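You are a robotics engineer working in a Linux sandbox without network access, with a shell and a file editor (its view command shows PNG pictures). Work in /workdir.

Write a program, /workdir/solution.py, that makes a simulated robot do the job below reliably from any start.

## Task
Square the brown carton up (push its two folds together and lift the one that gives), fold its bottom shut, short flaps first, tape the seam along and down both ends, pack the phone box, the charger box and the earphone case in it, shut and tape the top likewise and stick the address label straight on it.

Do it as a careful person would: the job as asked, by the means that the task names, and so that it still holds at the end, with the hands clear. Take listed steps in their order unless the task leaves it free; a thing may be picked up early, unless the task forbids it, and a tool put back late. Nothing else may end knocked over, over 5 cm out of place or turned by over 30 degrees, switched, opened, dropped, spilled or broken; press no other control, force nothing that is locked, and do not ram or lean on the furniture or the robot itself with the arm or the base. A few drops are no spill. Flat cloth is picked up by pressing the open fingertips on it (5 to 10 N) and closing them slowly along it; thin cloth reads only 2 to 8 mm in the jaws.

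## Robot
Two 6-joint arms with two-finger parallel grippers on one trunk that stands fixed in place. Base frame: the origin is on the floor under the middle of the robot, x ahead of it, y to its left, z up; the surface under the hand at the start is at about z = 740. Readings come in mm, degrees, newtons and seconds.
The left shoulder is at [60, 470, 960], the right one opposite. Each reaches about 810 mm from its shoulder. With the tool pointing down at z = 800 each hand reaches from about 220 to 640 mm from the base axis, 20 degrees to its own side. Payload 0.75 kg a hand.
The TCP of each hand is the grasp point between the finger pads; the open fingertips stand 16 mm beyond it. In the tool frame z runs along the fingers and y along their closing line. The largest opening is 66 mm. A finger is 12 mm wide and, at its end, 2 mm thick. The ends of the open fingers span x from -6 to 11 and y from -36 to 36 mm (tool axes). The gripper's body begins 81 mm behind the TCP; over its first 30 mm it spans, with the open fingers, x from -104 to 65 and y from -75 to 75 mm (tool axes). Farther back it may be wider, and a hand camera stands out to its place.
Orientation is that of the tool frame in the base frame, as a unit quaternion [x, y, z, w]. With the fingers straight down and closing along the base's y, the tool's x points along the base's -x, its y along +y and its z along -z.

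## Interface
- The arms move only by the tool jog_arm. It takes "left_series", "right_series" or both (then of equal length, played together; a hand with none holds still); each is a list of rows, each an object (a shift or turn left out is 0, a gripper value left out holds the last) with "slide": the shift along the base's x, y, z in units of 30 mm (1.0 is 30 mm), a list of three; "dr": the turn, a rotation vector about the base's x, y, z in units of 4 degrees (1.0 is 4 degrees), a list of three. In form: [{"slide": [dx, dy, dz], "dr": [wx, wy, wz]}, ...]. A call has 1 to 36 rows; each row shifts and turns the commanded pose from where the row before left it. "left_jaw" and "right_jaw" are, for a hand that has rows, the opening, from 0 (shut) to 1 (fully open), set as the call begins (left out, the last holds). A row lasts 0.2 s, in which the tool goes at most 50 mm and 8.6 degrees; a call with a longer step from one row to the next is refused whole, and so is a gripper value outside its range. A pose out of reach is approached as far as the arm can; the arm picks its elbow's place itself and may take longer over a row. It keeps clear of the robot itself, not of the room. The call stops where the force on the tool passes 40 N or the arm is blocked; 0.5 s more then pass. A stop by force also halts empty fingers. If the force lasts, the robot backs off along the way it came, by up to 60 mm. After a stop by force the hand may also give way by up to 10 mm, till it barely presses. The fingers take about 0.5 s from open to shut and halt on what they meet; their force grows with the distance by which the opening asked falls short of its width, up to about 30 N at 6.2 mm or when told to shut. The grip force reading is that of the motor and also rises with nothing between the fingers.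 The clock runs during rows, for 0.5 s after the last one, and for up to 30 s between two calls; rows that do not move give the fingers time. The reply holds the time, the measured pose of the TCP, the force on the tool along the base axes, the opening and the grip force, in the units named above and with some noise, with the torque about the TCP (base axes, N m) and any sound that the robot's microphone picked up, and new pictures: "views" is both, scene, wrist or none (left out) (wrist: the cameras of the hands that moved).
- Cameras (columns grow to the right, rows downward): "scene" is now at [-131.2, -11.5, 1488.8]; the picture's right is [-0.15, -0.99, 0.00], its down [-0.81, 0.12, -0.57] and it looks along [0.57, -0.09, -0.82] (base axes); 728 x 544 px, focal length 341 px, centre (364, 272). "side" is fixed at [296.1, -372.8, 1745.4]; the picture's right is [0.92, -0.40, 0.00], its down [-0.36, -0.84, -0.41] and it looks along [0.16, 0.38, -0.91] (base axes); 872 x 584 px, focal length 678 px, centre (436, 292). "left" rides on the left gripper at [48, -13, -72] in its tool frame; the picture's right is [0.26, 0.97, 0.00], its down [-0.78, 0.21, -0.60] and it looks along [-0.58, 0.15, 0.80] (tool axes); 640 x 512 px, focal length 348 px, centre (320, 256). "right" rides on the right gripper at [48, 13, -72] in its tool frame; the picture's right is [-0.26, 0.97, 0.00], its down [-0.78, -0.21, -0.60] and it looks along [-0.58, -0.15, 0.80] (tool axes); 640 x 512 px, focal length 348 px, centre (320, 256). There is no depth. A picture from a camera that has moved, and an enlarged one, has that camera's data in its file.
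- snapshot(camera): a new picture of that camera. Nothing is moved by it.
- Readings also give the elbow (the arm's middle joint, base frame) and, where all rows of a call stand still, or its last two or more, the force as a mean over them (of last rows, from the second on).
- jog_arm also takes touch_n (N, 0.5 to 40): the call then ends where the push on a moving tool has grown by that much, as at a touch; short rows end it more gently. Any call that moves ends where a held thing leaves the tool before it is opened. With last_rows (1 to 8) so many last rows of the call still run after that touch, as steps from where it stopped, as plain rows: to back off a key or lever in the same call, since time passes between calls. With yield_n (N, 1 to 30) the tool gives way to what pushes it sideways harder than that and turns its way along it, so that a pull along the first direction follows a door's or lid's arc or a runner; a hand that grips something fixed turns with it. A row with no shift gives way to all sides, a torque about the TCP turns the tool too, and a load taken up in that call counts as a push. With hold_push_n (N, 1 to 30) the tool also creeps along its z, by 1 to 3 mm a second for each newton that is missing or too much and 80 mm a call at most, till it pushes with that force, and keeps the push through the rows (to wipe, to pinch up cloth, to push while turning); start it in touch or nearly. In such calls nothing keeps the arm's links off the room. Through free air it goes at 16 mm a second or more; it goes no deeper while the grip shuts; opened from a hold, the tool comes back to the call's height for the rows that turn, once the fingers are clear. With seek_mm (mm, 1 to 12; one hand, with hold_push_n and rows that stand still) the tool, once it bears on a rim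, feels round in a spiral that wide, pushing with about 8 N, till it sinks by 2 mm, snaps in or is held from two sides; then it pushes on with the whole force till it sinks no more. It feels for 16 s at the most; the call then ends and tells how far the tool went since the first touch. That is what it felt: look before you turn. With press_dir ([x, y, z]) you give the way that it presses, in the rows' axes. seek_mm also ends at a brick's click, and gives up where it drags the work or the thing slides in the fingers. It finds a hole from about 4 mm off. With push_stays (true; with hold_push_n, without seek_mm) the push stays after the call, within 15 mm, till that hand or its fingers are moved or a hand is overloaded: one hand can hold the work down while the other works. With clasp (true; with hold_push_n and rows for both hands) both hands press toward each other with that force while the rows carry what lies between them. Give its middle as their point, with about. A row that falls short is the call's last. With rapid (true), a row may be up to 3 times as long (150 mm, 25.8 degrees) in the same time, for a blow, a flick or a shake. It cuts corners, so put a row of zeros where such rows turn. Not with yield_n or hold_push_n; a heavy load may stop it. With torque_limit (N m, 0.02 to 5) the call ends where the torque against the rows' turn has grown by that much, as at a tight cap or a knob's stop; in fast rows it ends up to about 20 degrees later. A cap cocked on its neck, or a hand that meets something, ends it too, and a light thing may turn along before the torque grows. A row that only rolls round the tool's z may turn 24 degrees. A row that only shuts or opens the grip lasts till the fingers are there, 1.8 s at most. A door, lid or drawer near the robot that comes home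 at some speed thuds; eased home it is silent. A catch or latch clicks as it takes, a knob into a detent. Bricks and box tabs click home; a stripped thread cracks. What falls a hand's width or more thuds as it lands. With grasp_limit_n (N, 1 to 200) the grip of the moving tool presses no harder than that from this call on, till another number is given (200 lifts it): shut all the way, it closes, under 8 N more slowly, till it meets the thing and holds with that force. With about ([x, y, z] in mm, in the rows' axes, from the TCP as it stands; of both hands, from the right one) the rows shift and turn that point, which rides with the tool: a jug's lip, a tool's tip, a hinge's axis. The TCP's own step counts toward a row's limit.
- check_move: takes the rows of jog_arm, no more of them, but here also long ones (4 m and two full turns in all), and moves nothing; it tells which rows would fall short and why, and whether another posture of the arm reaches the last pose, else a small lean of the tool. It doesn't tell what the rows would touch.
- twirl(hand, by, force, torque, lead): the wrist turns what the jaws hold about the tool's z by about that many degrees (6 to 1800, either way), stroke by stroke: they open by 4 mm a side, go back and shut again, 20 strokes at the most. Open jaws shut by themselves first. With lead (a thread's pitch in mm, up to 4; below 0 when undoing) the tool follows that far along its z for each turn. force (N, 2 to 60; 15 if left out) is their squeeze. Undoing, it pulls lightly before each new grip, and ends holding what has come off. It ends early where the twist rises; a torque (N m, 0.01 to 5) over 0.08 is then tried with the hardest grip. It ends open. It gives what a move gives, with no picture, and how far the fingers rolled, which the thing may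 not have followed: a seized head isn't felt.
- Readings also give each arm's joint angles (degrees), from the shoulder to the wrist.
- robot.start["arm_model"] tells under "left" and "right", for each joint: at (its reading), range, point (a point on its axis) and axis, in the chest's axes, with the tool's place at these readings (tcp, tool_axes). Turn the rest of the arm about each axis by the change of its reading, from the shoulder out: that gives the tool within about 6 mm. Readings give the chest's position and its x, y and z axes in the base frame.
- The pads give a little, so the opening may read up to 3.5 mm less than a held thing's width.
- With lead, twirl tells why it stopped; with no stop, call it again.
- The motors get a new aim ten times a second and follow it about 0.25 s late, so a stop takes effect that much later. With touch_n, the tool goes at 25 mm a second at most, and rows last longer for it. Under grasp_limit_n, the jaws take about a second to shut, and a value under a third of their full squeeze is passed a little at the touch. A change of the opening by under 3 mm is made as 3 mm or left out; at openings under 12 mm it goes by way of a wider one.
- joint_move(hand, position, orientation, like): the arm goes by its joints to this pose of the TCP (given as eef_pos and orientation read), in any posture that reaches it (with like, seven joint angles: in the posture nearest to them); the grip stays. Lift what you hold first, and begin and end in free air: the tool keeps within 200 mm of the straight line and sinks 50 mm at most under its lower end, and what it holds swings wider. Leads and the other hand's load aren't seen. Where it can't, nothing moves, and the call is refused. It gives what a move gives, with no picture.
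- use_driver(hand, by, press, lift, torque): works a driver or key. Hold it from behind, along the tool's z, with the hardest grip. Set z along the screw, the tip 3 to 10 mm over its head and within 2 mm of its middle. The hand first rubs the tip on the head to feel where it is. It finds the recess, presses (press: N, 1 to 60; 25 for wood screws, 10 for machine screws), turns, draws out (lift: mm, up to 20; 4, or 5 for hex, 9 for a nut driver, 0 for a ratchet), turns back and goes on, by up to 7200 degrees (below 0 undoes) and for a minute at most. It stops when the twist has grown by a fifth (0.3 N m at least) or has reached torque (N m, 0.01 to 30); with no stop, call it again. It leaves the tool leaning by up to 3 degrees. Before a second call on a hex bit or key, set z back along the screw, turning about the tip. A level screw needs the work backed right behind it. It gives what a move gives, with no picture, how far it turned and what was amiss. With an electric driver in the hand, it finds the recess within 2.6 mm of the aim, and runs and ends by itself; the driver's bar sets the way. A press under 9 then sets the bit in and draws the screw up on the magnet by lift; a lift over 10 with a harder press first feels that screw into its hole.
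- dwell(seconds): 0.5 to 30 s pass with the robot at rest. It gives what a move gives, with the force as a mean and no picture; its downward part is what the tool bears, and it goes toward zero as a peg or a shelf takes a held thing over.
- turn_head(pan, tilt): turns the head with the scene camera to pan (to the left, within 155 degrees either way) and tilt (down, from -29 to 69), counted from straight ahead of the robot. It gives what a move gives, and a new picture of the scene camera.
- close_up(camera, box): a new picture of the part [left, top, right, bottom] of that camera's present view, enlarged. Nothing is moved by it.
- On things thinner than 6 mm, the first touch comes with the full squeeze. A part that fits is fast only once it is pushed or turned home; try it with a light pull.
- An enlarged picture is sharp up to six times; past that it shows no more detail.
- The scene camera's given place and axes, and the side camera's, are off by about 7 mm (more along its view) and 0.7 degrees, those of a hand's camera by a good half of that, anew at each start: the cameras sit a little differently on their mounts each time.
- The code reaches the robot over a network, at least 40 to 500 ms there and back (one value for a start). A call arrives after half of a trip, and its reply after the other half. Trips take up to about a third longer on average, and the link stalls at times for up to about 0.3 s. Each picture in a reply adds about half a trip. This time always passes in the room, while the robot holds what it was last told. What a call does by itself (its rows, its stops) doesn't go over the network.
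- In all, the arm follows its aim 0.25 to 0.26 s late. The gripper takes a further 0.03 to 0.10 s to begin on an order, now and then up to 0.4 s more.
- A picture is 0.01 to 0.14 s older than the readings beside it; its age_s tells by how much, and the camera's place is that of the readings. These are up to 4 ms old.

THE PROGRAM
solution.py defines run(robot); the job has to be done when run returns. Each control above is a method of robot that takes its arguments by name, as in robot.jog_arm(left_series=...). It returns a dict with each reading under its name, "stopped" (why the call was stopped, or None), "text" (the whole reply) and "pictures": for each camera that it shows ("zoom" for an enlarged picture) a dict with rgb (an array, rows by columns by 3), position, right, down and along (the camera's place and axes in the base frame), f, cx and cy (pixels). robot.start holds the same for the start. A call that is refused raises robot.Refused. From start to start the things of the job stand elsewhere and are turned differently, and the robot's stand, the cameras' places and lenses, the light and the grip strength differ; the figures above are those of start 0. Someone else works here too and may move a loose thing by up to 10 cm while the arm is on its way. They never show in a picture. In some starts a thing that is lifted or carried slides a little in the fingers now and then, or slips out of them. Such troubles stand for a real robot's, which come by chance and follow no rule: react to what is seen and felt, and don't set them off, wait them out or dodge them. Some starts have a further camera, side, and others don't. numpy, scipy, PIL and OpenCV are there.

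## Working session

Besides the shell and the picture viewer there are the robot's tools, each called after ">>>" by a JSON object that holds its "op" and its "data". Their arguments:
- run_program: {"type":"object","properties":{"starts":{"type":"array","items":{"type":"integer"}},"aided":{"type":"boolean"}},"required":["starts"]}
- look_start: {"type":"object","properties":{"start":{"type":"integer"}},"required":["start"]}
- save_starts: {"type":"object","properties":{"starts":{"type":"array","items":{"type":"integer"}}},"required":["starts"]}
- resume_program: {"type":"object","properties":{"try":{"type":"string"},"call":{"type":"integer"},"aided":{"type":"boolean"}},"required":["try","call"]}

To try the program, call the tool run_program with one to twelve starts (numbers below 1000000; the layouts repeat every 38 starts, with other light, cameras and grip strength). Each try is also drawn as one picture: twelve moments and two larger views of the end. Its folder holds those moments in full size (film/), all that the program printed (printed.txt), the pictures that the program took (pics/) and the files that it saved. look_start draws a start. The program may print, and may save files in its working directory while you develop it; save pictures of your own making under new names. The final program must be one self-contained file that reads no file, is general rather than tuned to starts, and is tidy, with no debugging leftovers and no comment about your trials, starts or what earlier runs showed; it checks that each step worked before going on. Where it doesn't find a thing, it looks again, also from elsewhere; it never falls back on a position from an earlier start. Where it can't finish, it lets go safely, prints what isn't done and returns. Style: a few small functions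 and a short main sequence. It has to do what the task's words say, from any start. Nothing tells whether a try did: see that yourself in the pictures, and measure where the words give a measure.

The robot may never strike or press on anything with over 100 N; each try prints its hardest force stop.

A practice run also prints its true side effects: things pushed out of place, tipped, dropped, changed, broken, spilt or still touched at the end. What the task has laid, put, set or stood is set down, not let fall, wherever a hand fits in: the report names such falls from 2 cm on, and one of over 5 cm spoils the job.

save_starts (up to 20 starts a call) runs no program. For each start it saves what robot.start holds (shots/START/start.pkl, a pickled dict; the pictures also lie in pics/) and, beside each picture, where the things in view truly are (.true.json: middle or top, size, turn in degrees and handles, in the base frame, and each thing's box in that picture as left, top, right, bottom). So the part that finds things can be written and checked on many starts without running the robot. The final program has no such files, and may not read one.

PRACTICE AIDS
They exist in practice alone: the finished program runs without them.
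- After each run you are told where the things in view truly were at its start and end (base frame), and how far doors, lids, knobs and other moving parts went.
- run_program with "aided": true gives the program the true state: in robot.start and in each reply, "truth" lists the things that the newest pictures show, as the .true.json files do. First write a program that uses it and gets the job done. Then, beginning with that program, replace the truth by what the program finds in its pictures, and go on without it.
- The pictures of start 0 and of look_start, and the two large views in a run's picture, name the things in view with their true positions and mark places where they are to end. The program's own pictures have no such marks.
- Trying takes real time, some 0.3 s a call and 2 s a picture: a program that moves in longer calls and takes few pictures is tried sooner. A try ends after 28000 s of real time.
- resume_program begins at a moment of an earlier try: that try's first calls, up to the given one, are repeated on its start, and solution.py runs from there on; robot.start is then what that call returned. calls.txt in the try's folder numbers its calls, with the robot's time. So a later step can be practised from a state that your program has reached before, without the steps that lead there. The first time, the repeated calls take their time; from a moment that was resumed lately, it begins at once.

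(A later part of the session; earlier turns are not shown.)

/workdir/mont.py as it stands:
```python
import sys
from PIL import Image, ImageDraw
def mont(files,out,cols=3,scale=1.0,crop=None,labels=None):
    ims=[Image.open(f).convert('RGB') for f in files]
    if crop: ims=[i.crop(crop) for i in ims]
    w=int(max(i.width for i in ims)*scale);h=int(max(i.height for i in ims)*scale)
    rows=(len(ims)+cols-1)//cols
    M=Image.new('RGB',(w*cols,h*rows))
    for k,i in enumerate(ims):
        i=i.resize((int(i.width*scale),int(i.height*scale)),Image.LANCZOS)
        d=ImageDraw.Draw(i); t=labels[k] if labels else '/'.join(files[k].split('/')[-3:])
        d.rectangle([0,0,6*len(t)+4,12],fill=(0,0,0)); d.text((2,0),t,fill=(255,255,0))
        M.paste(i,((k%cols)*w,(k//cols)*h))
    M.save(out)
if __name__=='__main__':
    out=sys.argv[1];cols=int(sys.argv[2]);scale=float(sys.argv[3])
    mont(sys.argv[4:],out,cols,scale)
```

View /workdir/tmp/lay0.png

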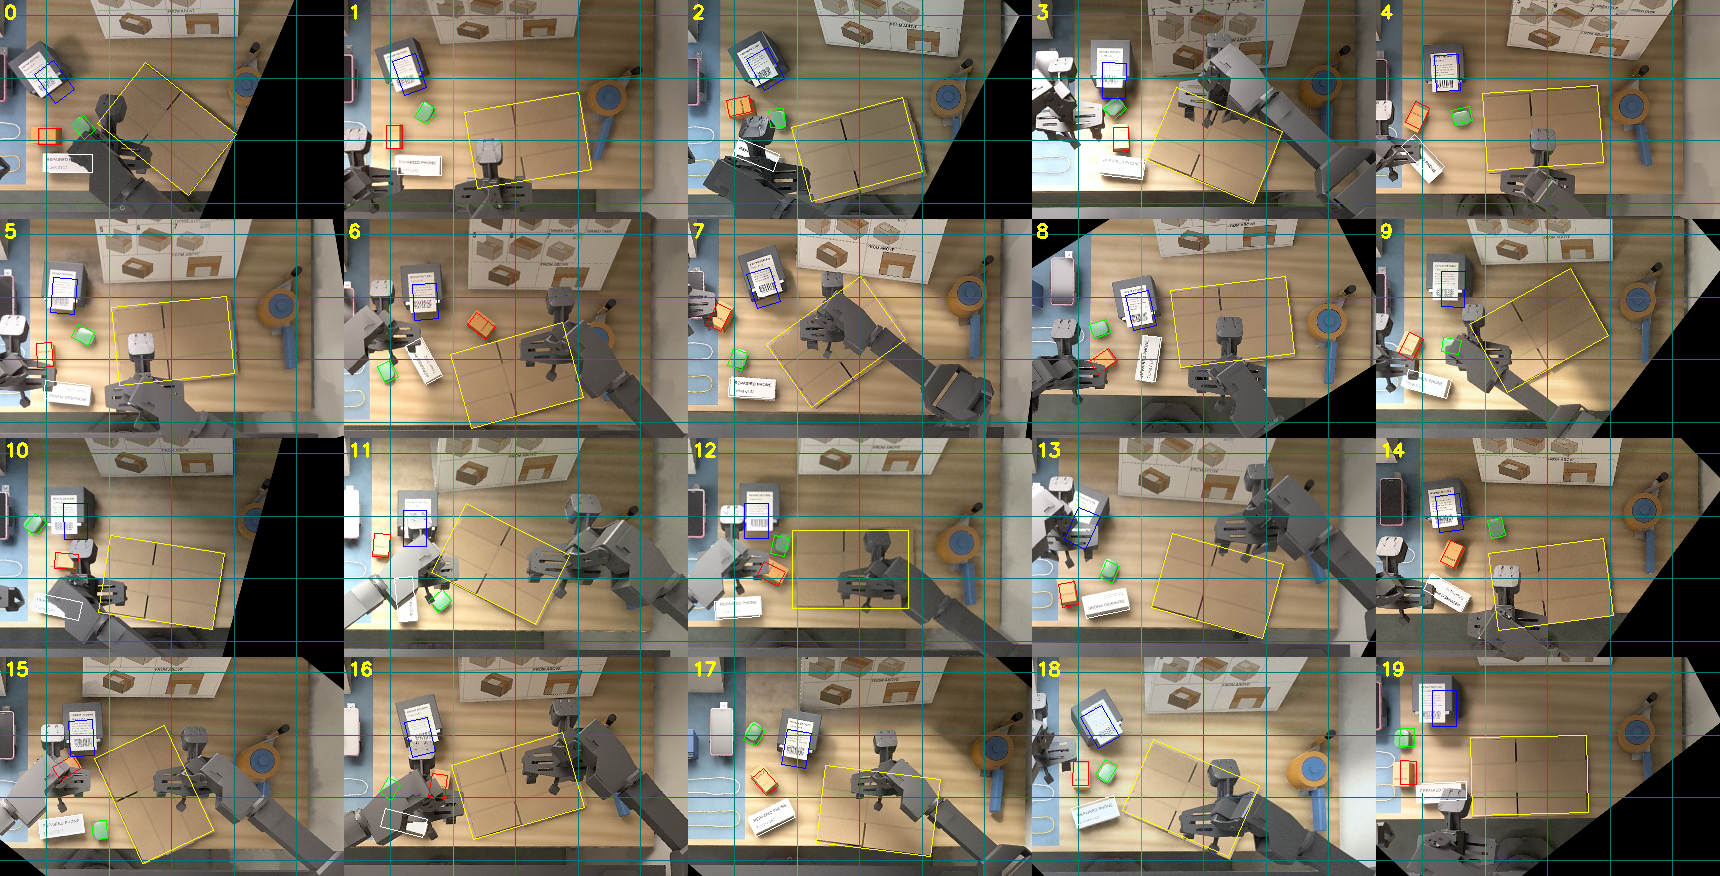

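View /workdir/tmp/lay1.png

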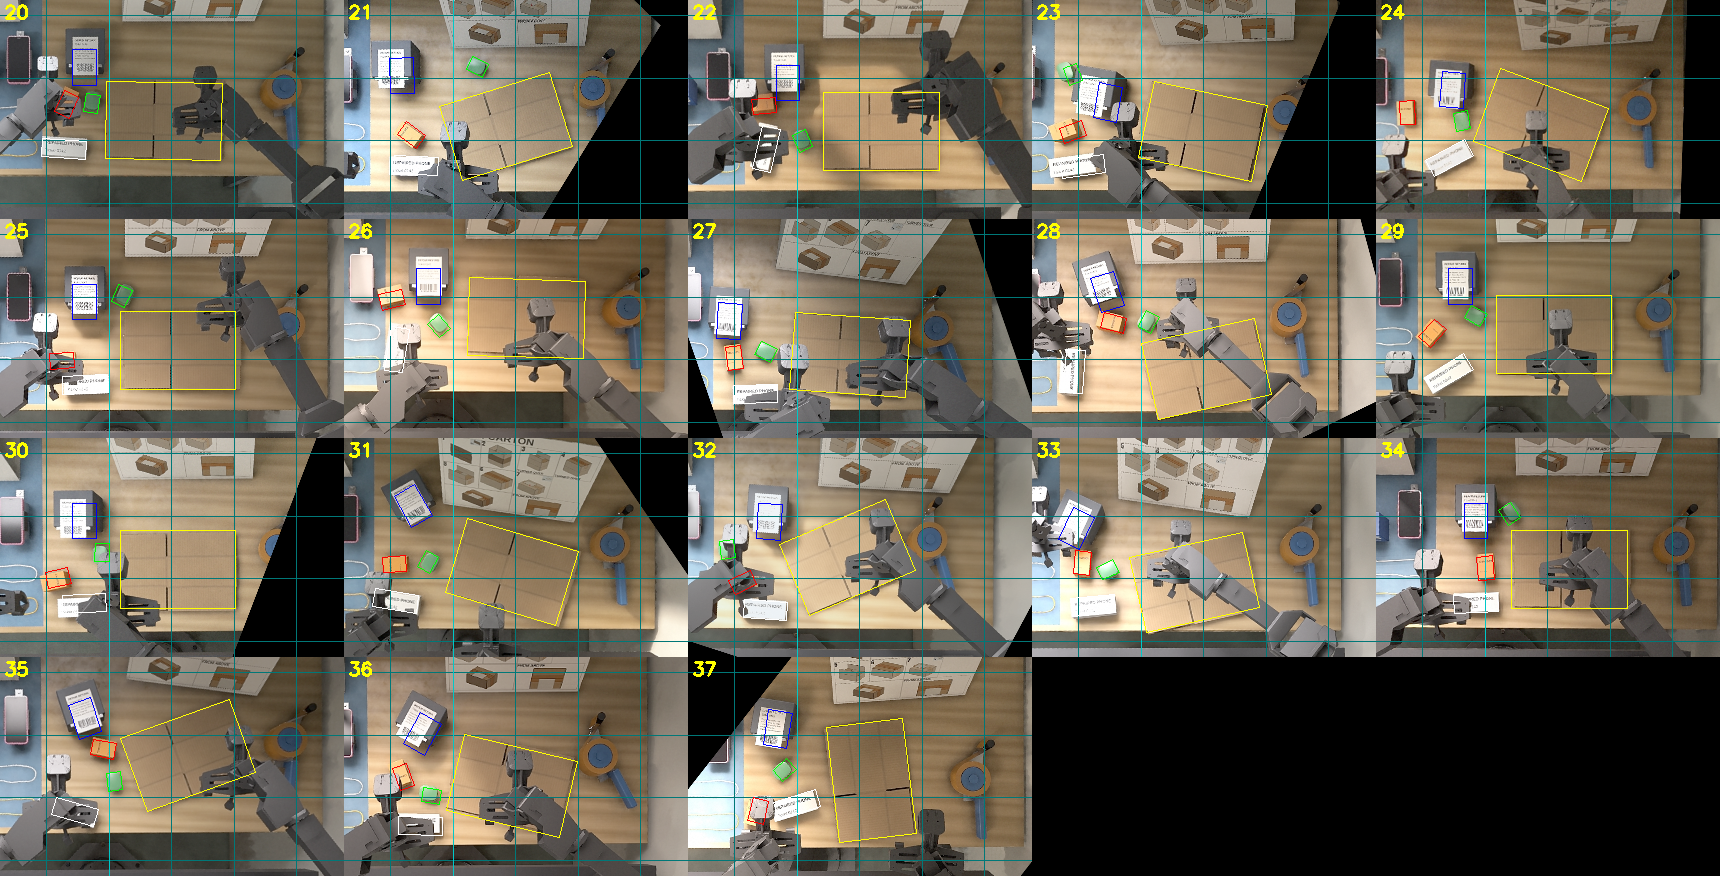

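```bash
cd /workdir; ls dev; cat dev/lib.py
```

```text
c.py
e1.py
e10.py
e11.py
e12.py
e13.py
e14.py
e15.py
e16.py
e17.py
e18.py
e19.py
e2.py
e20.py
e21.py
e22.py
e3.py
e4.py
e5.py
e6.py
e7.py
e8.py
e9.py
g.py
lib.py
s.py
wrap.py
import numpy as np, json, math, time
import cv2
from scipy.spatial.transform import Rotation as Rot
np.set_printoptions(precision=1,suppress=True,linewidth=200)
A=lambda *x: np.array(x if len(x)>1 else x[0],float)
def unit(v): v=np.array(v,float); return v/np.linalg.norm(v)
def rot(axis,deg): return Rot.from_rotvec(unit(axis)*np.radians(deg)).as_matrix()
def frame(z,y=None,x=None):
    z=unit(z)
    if y is not None:
        y=A(y); y=unit(y-z*(y@z)); x=np.cross(y,z)
    else:
        x=A(x); x=unit(x-z*(x@z)); y=np.cross(z,x)
    return np.c_[x,y,z]
DOWN=frame((0,0,-1),(0,1,0))
X,Y,Z=np.eye(3)
sind=lambda a: math.sin(math.radians(a)); cosd=lambda a: math.cos(math.radians(a))
def rvec(R): return np.degrees(Rot.from_matrix(R).as_rotvec())
def proj(p,P):
    d=np.array(P,float)-p['position']; w=d@p['along']
    return np.stack([p['cx']+p['f']*(d@p['right'])/w,p['cy']+p['f']*(d@p['down'])/w],-1)
def back(p,uv,z):
    uv=np.array(uv,float)
    d=p['along']+((uv[...,:1]-p['cx'])*p['right']+(uv[...,1:]-p['cy'])*p['down'])/p['f']
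    return p['position']+d*((z-p['position'][2])/d[...,2:])
SIDE={'left':1,'right':-1}
LIM=np.array([[-175,175],[-104,70],[2,178],[-175,175],[-105,126],[-175,175]],float)
def ik(h,p,R):
    """list of joint solutions (deg) and reach margin"""
    s=SIDE[h]; M=np.diag([1,-s,1.]); p=M@A(p); R=M@R@M
    w=p-200*R[:,2]-A(60,-470,960)
    q1=math.atan2(w[1],w[0]); r=math.hypot(w[0],w[1]); d=math.hypot(r,w[2])
    a,c=305.9,300.
    if d>=a+c-0.5 or d<60: return [],a+c-d
    up=math.atan2(w[2],r)+math.acos((a*a+d*d-c*c)/(2*a*d))
    fo=math.atan2(w[2]-a*math.sin(up),r-a*math.cos(up))
    q2=90-math.degrees(up)-11.31; q3=90-math.degrees(fo)-q2
    F=rot(Z,math.degrees(q1))@rot(Y,-math.degrees(fo))
    T=F.T@R@np.array([[0,0,-1.],[0,1,0],[1,0,0]]).T.T if False else F.T@np.c_[R[:,2],R[:,1],R[:,0]*1]@np.diag([1,1,-1.])
    out=[]
    q5=math.degrees(math.acos(np.clip(T[0,0],-1,1)))
    q4=math.degrees(math.atan2(T[1,0],-T[2,0])); q6=math.degrees(math.atan2(T[0,1],T[0,2]))
    wrap=lambda x:(x+180)%360-180
    for q in ((q4,q5,q6),(wrap(q4+180),-q5,wrap(q6+180))):
        out.append(A(math.degrees(q1),q2,q3,*q))
    return out,a+c-d
def margin(q): return min((q-LIM[:,0]).min(),(LIM[:,1]-q).min())
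def track(h,q,poses):
    for P in poses:
        qs,m=ik(h,*P)
        if not qs or m<4: return q,f'reach {P[0]} {m:.0f}'
        qs=[q+(c-q+180)%360-180 for c in qs]; n=min(qs,key=lambda c:np.abs(c-q).sum())
        if margin(n)<0 or np.abs(n-q).max()>45: return n,f'joint {P[0]} {q} {n}'
        q=n
    return q,None
def lerp(a,b,t):
    return a[0]+(b[0]-a[0])*t, Rot.from_rotvec(np.radians(rvec(b[1]@a[1].T))*t).as_matrix()@a[1]
class Bot:
    def __init__(s,robot):
        s.robot=robot; s.r=robot.start; s.T={}; s.n=0; s.side=robot.start['pictures'].get('side'); s.scene=robot.start['pictures'].get('scene'); s.note(robot.start); s.cmd={}
        for h in SIDE: s.sync(h)
    def sync(s,h): s.cmd[h]=(s.pos(h),s.R(h))
    def note(s,r):
        if 'left_eef_pos' in r: s.r=r
        if r.get('truth'):
            for t in r['truth']: s.T[t['name'].replace('brown carton ','')]=t
        return r
    def pos(s,h): return A(s.r[h+'_eef_pos'])
    def R(s,h): return Rot.from_quat(s.r[h+'_orientation']).as_matrix()
    def F(s,h): return A(s.r[h+'_wrist_force'])
    def q(s,h): return np.delete(A(s.r[h+'_joint angles']),2)
    def call(s,name,**k):
        if name!='jog_arm': s.snap()
        s.n+=1
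        return s.note(getattr(s.robot,name)(**k))
    def show(s,tag='',hands=('left','right')):
        r=s.r
        print(f"[{s.n}] {tag}",*[f"{h[0].upper()} {s.pos(h)} e{s.pos(h)-s.cmd[h][0]} F{s.F(h)} w{r[h+'_width']}" for h in hands],'')
    def move(s,left=None,right=None,v=30,w=7,lj=None,rj=None,rest=0,**k):
        """left/right: a pose (p,R) or list of poses, equal counts; None in a pose keeps it"""
        paths={h:([P] if isinstance(P,tuple) else list(P)) for h,P in(('left',left),('right',right)) if P is not None}
        cur={h:s.cmd[h] for h in paths}; seq={h:[] for h in paths}
        for i in range(len(next(iter(paths.values())))):
            nxt={h:(cur[h][0] if paths[h][i][0] is None else A(paths[h][i][0]),cur[h][1] if paths[h][i][1] is None else paths[h][i][1]) for h in paths}
            n=max(1,*[math.ceil(max(np.linalg.norm(nxt[h][0]-cur[h][0])/v,np.linalg.norm(rvec(nxt[h][1]@cur[h][1].T))/w)-1e-6) for h in paths])
            for h in paths: seq[h]+=[lerp(cur[h],nxt[h],(j+1)/n) for j in range(n)]
            cur=nxt
        for h in paths:
            seq[h]+=[cur[h]]*rest
            q,bad=track(h,s.q(h),seq[h])
            if bad: print('UNREACH',s.n,h,bad,'line',[f.lineno for f in __import__('traceback').extract_stack() if f.name=='main']); assert globals().get('DRY')
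        N=len(next(iter(seq.values())))
        for i in range(0,N,36):
            a=dict(k); s.snap()
            for h in paths:
                rows=[]
                for P in seq[h][i:i+36]:
                    rows.append({'slide':((P[0]-s.cmd[h][0])/30).tolist(),'dr':(rvec(P[1]@s.cmd[h][1].T)/4).tolist()}); s.cmd[h]=P
                a[h+'_series']=rows
                j=lj if h=='left' else rj
                if j is not None: a[h+'_jaw']=j
            r=s.call('jog_arm',**a)
            tail=[l for l in r['text'].split('\n') if (':' not in l[:22] or l.startswith(('sound','note','heard'))) and 'joints allow' not in l]
            if any(tail) and not r['stopped']: print('TEXT',s.n,*tail)
            if r['stopped'] or any(x in k for x in('hold_push_n','yield_n')):
                for h in paths: s.sync(h)
                if r['stopped']:
                    print('STOP',s.n,r['stopped'][:90])
                    if 'touch_n' not in k and 'torque_limit' not in k: s.show(); s.carton(); raise RuntimeError('stop')
                    break
        return r
    def go(s,h,p=None,R=None,jaw=None,**k):
        if jaw is not None: k[h[0]+'j']=jaw
        return s.move(**{h:p if isinstance(p,list) else (p,R)},**k)
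    def settle(s,left=None,right=None,tol=1.5,n=3,**k):
        goal={h:P for h,P in(('left',left),('right',right)) if P is not None}
        for i in range(n):
            fix={h:(s.cmd[h][0]+P[0]-s.pos(h),None) for h,P in goal.items() if np.linalg.norm(P[0]-s.pos(h))>tol}
            if not fix: break
            s.move(**fix,**k)
    def reach(s,left=None,right=None,**k):
        s.move(left=left,right=right,**k)
        last=lambda P: P[-1] if isinstance(P,list) else P
        s.settle(left=last(left),right=last(right))
    def by(s,h,d,**k): return s.go(h,s.cmd[h][0]+A(d),**k)
    def zoom(s,P,h,cam='scene'):
        p=s.side if cam=='side' else s.scene
        u,v=proj(p,P); h=h*p['f']/((A(P)-p['position'])@p['along']); H,W=2*p['cy'],2*p['cx']
        return s.call('close_up',camera=cam,box=[int(max(0,u-h)),int(max(0,v-h*.7)),int(min(W,u+h)),int(min(H,v+h*.7))])['pictures']['zoom']
    def head(s,pan=-10,tilt=50):
        s.scene=s.call('turn_head',pan=pan,tilt=tilt)['pictures']['scene']
    def carton(s,tag=''):
        T=s.T; c=T.get('brown carton',{})
        print(f'[{s.n}]',tag,'ctn',c.get('centre'),c.get('yaw'),c.get('tilt'),'in',T.get('inside',{}).get('top'),' '.join(f"{''.join(w[0] if w!='back' else 'k' for w in k.split())}={t['now']:.0f}" for k,t in sorted(T.items()) if abs(t.get('now',0))>=0.5))
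def tipto(tip,R): return (A(tip)-16*R[:,2],R)
def hug(C,ax,f,D,e,up=(1,1),roll=(0,0)):
    """poses of both hands clasping along ax (right->left); f fingertip line; e tilt; up: +1 mount on the high side"""
    out={}; ax=unit(ax)
    for h,s,u,ee,ro in(('left',1,up[0],e[0],roll[0]),('right',-1,up[1],e[1],roll[1])):
        n=np.cross(ax,rot(ax,ro)@unit(f))
        z=-s*ax*cosd(ee)+n*sind(ee); R=frame(z,x=u*(n*cosd(ee)+s*ax*sind(ee)))
        out[h]=tipto(A(C)+s*ax*D,R)
    return out
def both(L): return {h:[P[h] for P in L] for h in SIDE}
def fk(h,q):
    s=SIDE[h]; M=np.diag([1,-s,1.]); up=90-q[1]-11.31; fo=90-q[1]-q[2]; B=rot(Z,q[0])
    w=B@A(305.9*cosd(up)+300*cosd(fo),0,305.9*sind(up)+300*sind(fo))
    T=B@rot(Y,-fo)@rot(X,q[3])@rot(Y,q[4])@rot(X,q[5]); R=np.c_[-T[:,2],T[:,1],T[:,0]]
    return M@(w+A(60,-470,960)+200*R[:,2]),M@R@M
def by_joints(b,h,p,R,flip=None):
    q0=b.q(h); qs=[q for q in ik(h,p,R)[0] if margin(q)>0]; q1=qs[0] if flip is None else ik(h,p,R)[0][flip]
    q0=min(ik(h,*b.cmd[h])[0],key=lambda c:np.abs(c-q0).sum()); n=int(np.abs(q1-q0).max()/8)+1
    return [fk(h,q0+(q1-q0)*(i+1)/n) for i in range(n)]
def jac(h,q):
    """6x6: TCP shift (mm) and turn (rad) per rad of each joint"""
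    p,R=fk(h,q); J=np.zeros((6,6))
    for i in range(6):
        d=np.zeros(6); d[i]=.01; p2,R2=fk(h,q+d); J[:,i]=np.r_[p2-p,np.radians(rvec(R2@R.T))]/math.radians(.01)
    return J
```

```bash
cd /workdir; cat mk.py hd.sh z.sh dev/wrap.py; for f in c s g; do echo "#### $f"; cat dev/$f.py; done
```

```text
#!/usr/bin/env python3
# mk.py [run:call] files...
import sys,pickle,base64,glob,py_compile,os
os.chdir('/workdir'); a=sys.argv[1:]; st=''
if ':' in a[0]:
    r,c=a.pop(0).split(':'); d=glob.glob(f'runs/{int(r):03d}_*')[0]
    log=pickle.load(open(d+'/state.pkl','rb')); c=int(c) if c else max(log)
    st=base64.b64encode(log[c]).decode(); print(d,c)
open('solution.py','w').write(''.join(open(f).read()+'\n' for f in a)+f'STATE={st!r}\n'+open('dev/wrap.py').read())
py_compile.compile('solution.py',doraise=True)
os.system('python3 dry.py')
#!/bin/bash
# the part of printed.txt that the tool reply cuts off
f=$(ls -d /workdir/runs/* | tail -1)/printed.txt; n=$(wc -c < $f); [ $n -gt 2900 ] && head -c $((n-2850)) $f; echo
#!/bin/bash
# z.sh cols scale [regex] [lastN]: montage of the last run's pictures
cd /workdir; d=${RUN:-$(ls -d runs/* | tail -1)}; rm -f tmp/a.png
f=$(ls $d/pics/*.png 2>/dev/null | grep -E "${3:-zoom}" | grep -v /000_ | tail -n ${4:-100})
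[ -z "$f" ] && f=$(ls $d/film/*.png | tail -n 3)
python3 mont.py tmp/a.png $1 $2 $f
import pickle,base64,traceback
def run(robot):
    b=Bot(robot); log={}
    if STATE:
        st=pickle.loads(base64.b64decode(STATE)); b.__dict__.update(st)
    rec=[]
    def snap():
        rec.append((b.n,dict(b.cmd),{k:v for k,v in b.r.items() if k not in('pictures','text')}))
        b.qs={h:b.q(h) for h in SIDE}
        log[b.n]=pickle.dumps({a:({k:x for k,x in v.items() if k!='rgb'} if a in('scene','side') else v) for a,v in b.__dict__.items() if a not in('robot','r','snap')})
    b.snap=snap
    try: main(b)
    except Exception: traceback.print_exc(file=__import__('sys').stdout)
    snap()
    pickle.dump(log,open('state.pkl','wb'))
    pickle.dump(rec,open('rec.pkl','wb'))
#### c
def flat_pose(b):
    w=b.T['back wall']; ax=A(w['axis']); yaw=math.degrees(math.atan2(ax[1],ax[0]))+90; u=rot(Z,yaw)@X
    return A(w['centre'])-u*75,yaw
def wall(b,side,s,th=None):
    c=A(b.T['brown carton']['centre']); th=b.T['left wall']['now'] if th is None else th
    return c+(0,side*112-s*cosd(th),s*sind(th))
def fork(P,t,which):
    R=frame((0,sind(t),-cosd(t)),y=(0,cosd(t),sind(t))); return (A(P)-16*R[:,2]-which*33*R[:,1],R)
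def box(b):
    """centre (z = flap hinge of the upper side), t (long axis, toward robot-left), w"""
    c=A(b.T['inside']['top']); t=rot(Z,b.T['brown carton']['yaw'])@X
    if t@A(-1,1,0)<0: t=-t
    c[2]=912 if c[2]>880 else 839.7
    return c,t,np.cross(Z,t)
#### s
def flaps(b,tag='',end='bottom'):
    T=b.T; print(b.n,tag,'LRFB',[T.get(f'{h} {end} flap',{}).get('now') for h in('left','right','front','back')],'th',T['left wall']['now'],T['inside']['top'],T['inside']['yaw'],T['brown carton']['tilt'],*[f"{h[0]}{b.F(h).round()}{(b.pos(h)-b.cmd[h][0]).round()}" for h in SIDE])
def stand_up(b,goal):
    f=b.T['back bottom flap']; P=A(f['centre'])+(-7,-35,0)
    Rb=lambda be: frame((cosd(be),0,-sind(be)),x=(0,-1,0)); R=Rb(40)
    b.move(right=[(b.cmd['right'][0]*(1,1,0)+(0,0,980),None),(P-R[:,2]*60+(-20,0,60),R)],rj=1)
    b.reach(right=(P-R[:,2]*60+(-20,0,0),R)); b.go('right',P,v=15)
    b.by('right',(8,0,24),jaw=0,v=6,rest=2); flaps(b,'pinch')
    P0=b.cmd['right'][0]; end=A(goal[0]+77,goal[1]-35,957)
    path=[(P0+(end-P0)*a/90+Z*(55*sind(2*a)*(1-a/180)+a/90*20),Rb(40+50*a/90)) for a in range(10,91,10)]
    b.go('right',path,v=20); flaps(b,'hang')
    b.go('right',end-Z*4,v=6); flaps(b,'stood')
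def push_pose(c,n,a,r,lean,across=True,o=0):
    z=-n*sind(lean)-Z*cosd(lean); R=frame(z,x=-Z) if across else frame(z,x=-X)
    return tipto(c+(Z*cosd(a)-n*sind(a))*r+(Z*sind(a)+n*cosd(a))*(6+o),R)
def fold_short(b,h,hinge,n,end='bottom'):
    Q=lambda a,r,lean=45,across=True,o=0:push_pose(hinge,n,a,r,lean,across,o)
    b.go(h,[(Q(0,100,o=60)),Q(0,60,o=55)],jaw=1)
    for a in (0,10,20,40,75): b.go(h,*Q(a,60-a/7),v=10); flaps(b,a,end)
    b.go(h,[Q(75,50),Q(80,48,30,False)],jaw=0,w=8); flaps(b,'rolled',end)
    b.go(h,[Q(a,48,30,False) for a in range(90,141,10)],v=10); flaps(b,'deep',end); b.zoom(hinge,250)
    b.call('dwell',seconds=30)
    b.go(h,[Q(a,48,30,False) for a in (120,100,80,50)],v=20); flaps(b,'rel',end)
#### g
def gun(b,tag=''):
    t=b.T['blue tape gun']; R=b.R('right'); p=b.pos('right')
    print(f'[{b.n}]',tag,'gun',t['centre'],t['yaw'],t['tilt'],'in tool: c',R.T@(A(t['centre'])-p),'h',R.T@(A(t['handles'][0])-p),'F',b.F('right'),'T',b.r['right_wrist_torque'],'w',b.r['right_width'],b.r['right_grip_force'],'e',p-b.cmd['right'][0])
from scipy.optimize import least_squares
G_HANDLE=A(-93.8,-16.9,0); G_ROLLER=A(141.5,-50.5,0)
def true_gun(b,G0):
    t=b.T['blue tape gun']; c=A(t['centre']); h=A(t['handles'][0])
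    def res(w):
        G=Rot.from_rotvec(w).as_matrix()@G0; hz=math.hypot(G[0,0],G[1,0])
        dy=(math.degrees(math.atan2(G[1,0],G[0,0]))-t['yaw']+180)%360-180
        return np.r_[c+G@G_HANDLE-h,2*(math.degrees(math.acos(np.clip(G[2,2],-1,1)))-t['tilt']),2*hz*dy,w*10]
    G=Rot.from_rotvec(least_squares(res,np.zeros(3)).x).as_matrix()@G0
    return c+G@G_ROLLER,G
def gun_frame(t,alpha):
    """travel t, handle leaning forward by alpha from upright"""
    t=unit(t); u=-Z*cosd(alpha)-t*sind(alpha); w=np.cross(Z,t)
    return np.c_[u,np.cross(w,u),w]
def grip_from_truth(b,G0=None):
    if 'DRY' in globals() and G0 is None: return
    R=b.R('right'); p=b.pos('right')
    r,G=true_gun(b,R@b.grip[1] if G0 is None else G0)
    b.grip=(R.T@(r-p),R.T@G); return r,G
def gun_pose(b,r,G):
    R=G@b.grip[1].T; return (A(r)-R@b.grip[0],R)
def gshow(b,tag=''):
    R=b.R('right'); p=b.pos('right'); r,G=true_gun(b,R@b.grip[1])
    print(f'[{b.n}]',tag,'roller',r,'dev',r-p-R@b.grip[0],rvec(G@(R@b.grip[1]).T),'F',b.F('right'),'T',b.r['right_wrist_torque'],'e',p-b.cmd['right'][0],'w',b.r['right_width'], [l for l in b.r['text'].split('\n') if 'sound' in l or 'heard' in l] or '')
def place_roller(b,r,G,n=3):
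    """truth feedback in free air"""
    for i in range(n):
        off=b.cmd['right'][0]-b.pos('right'); dR=b.cmd['right'][1]@b.R('right').T
        grip_from_truth(b); p,R=gun_pose(b,r,G); b.go('right',p+off,dR@R,v=15,w=4)
    grip_from_truth(b)
    return b.cmd['right'][0]-b.pos('right'),b.cmd['right'][1]@b.R('right').T
def gsee(b,tag,c,t):
    r,G=true_gun(b,b.R('right')@b.grip[1]); B=np.c_[t,np.cross(Z,t),Z]
    print(b.n,tag,'r',B.T@(r-c),'axis',(B.T@G[:,2]*57.3).round(),'al',round(math.degrees(math.atan2(-G[:,0]@t,-G[2,0]))),'F',(B.T@b.F('right')).round(),'e',(B.T@(b.pos('right')-b.cmd['right'][0])).round(),'box',(B.T@(A(b.T['inside']['top'])-c))[:2].round(),b.T['front bottom flap']['now'],b.T['back bottom flap']['now'],[k for k in b.T if 'tape' in k and 'gun' not in k] or '')
def pick_gun(b):
    g=b.T['blue tape gun']; u=rot(Z,g['yaw'])@X; v=np.cross(Z,u); a=30
    R=frame(-Z*cosd(a)+u*sind(a),y=-v); P=A(g['handles'][0])+u*35-Z*3
    b.go('right',by_joints(b,'right',P-R[:,2]*120+Z*40,R),jaw=1,w=8); b.go('right',P-R[:,2]*80)
    b.reach(right=(P,R),v=15); b.by('right',(0,0,0),jaw=0,rest=5)
    grip_from_truth(b,np.c_[u,v,Z]); b.pick=b.cmd['right']
    b.by('right',(0,0,60),v=8,rest=2); grip_from_truth(b); gshow(b,'lift')
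    b.by('right',(0,30,150),v=15,rest=2); grip_from_truth(b)
```

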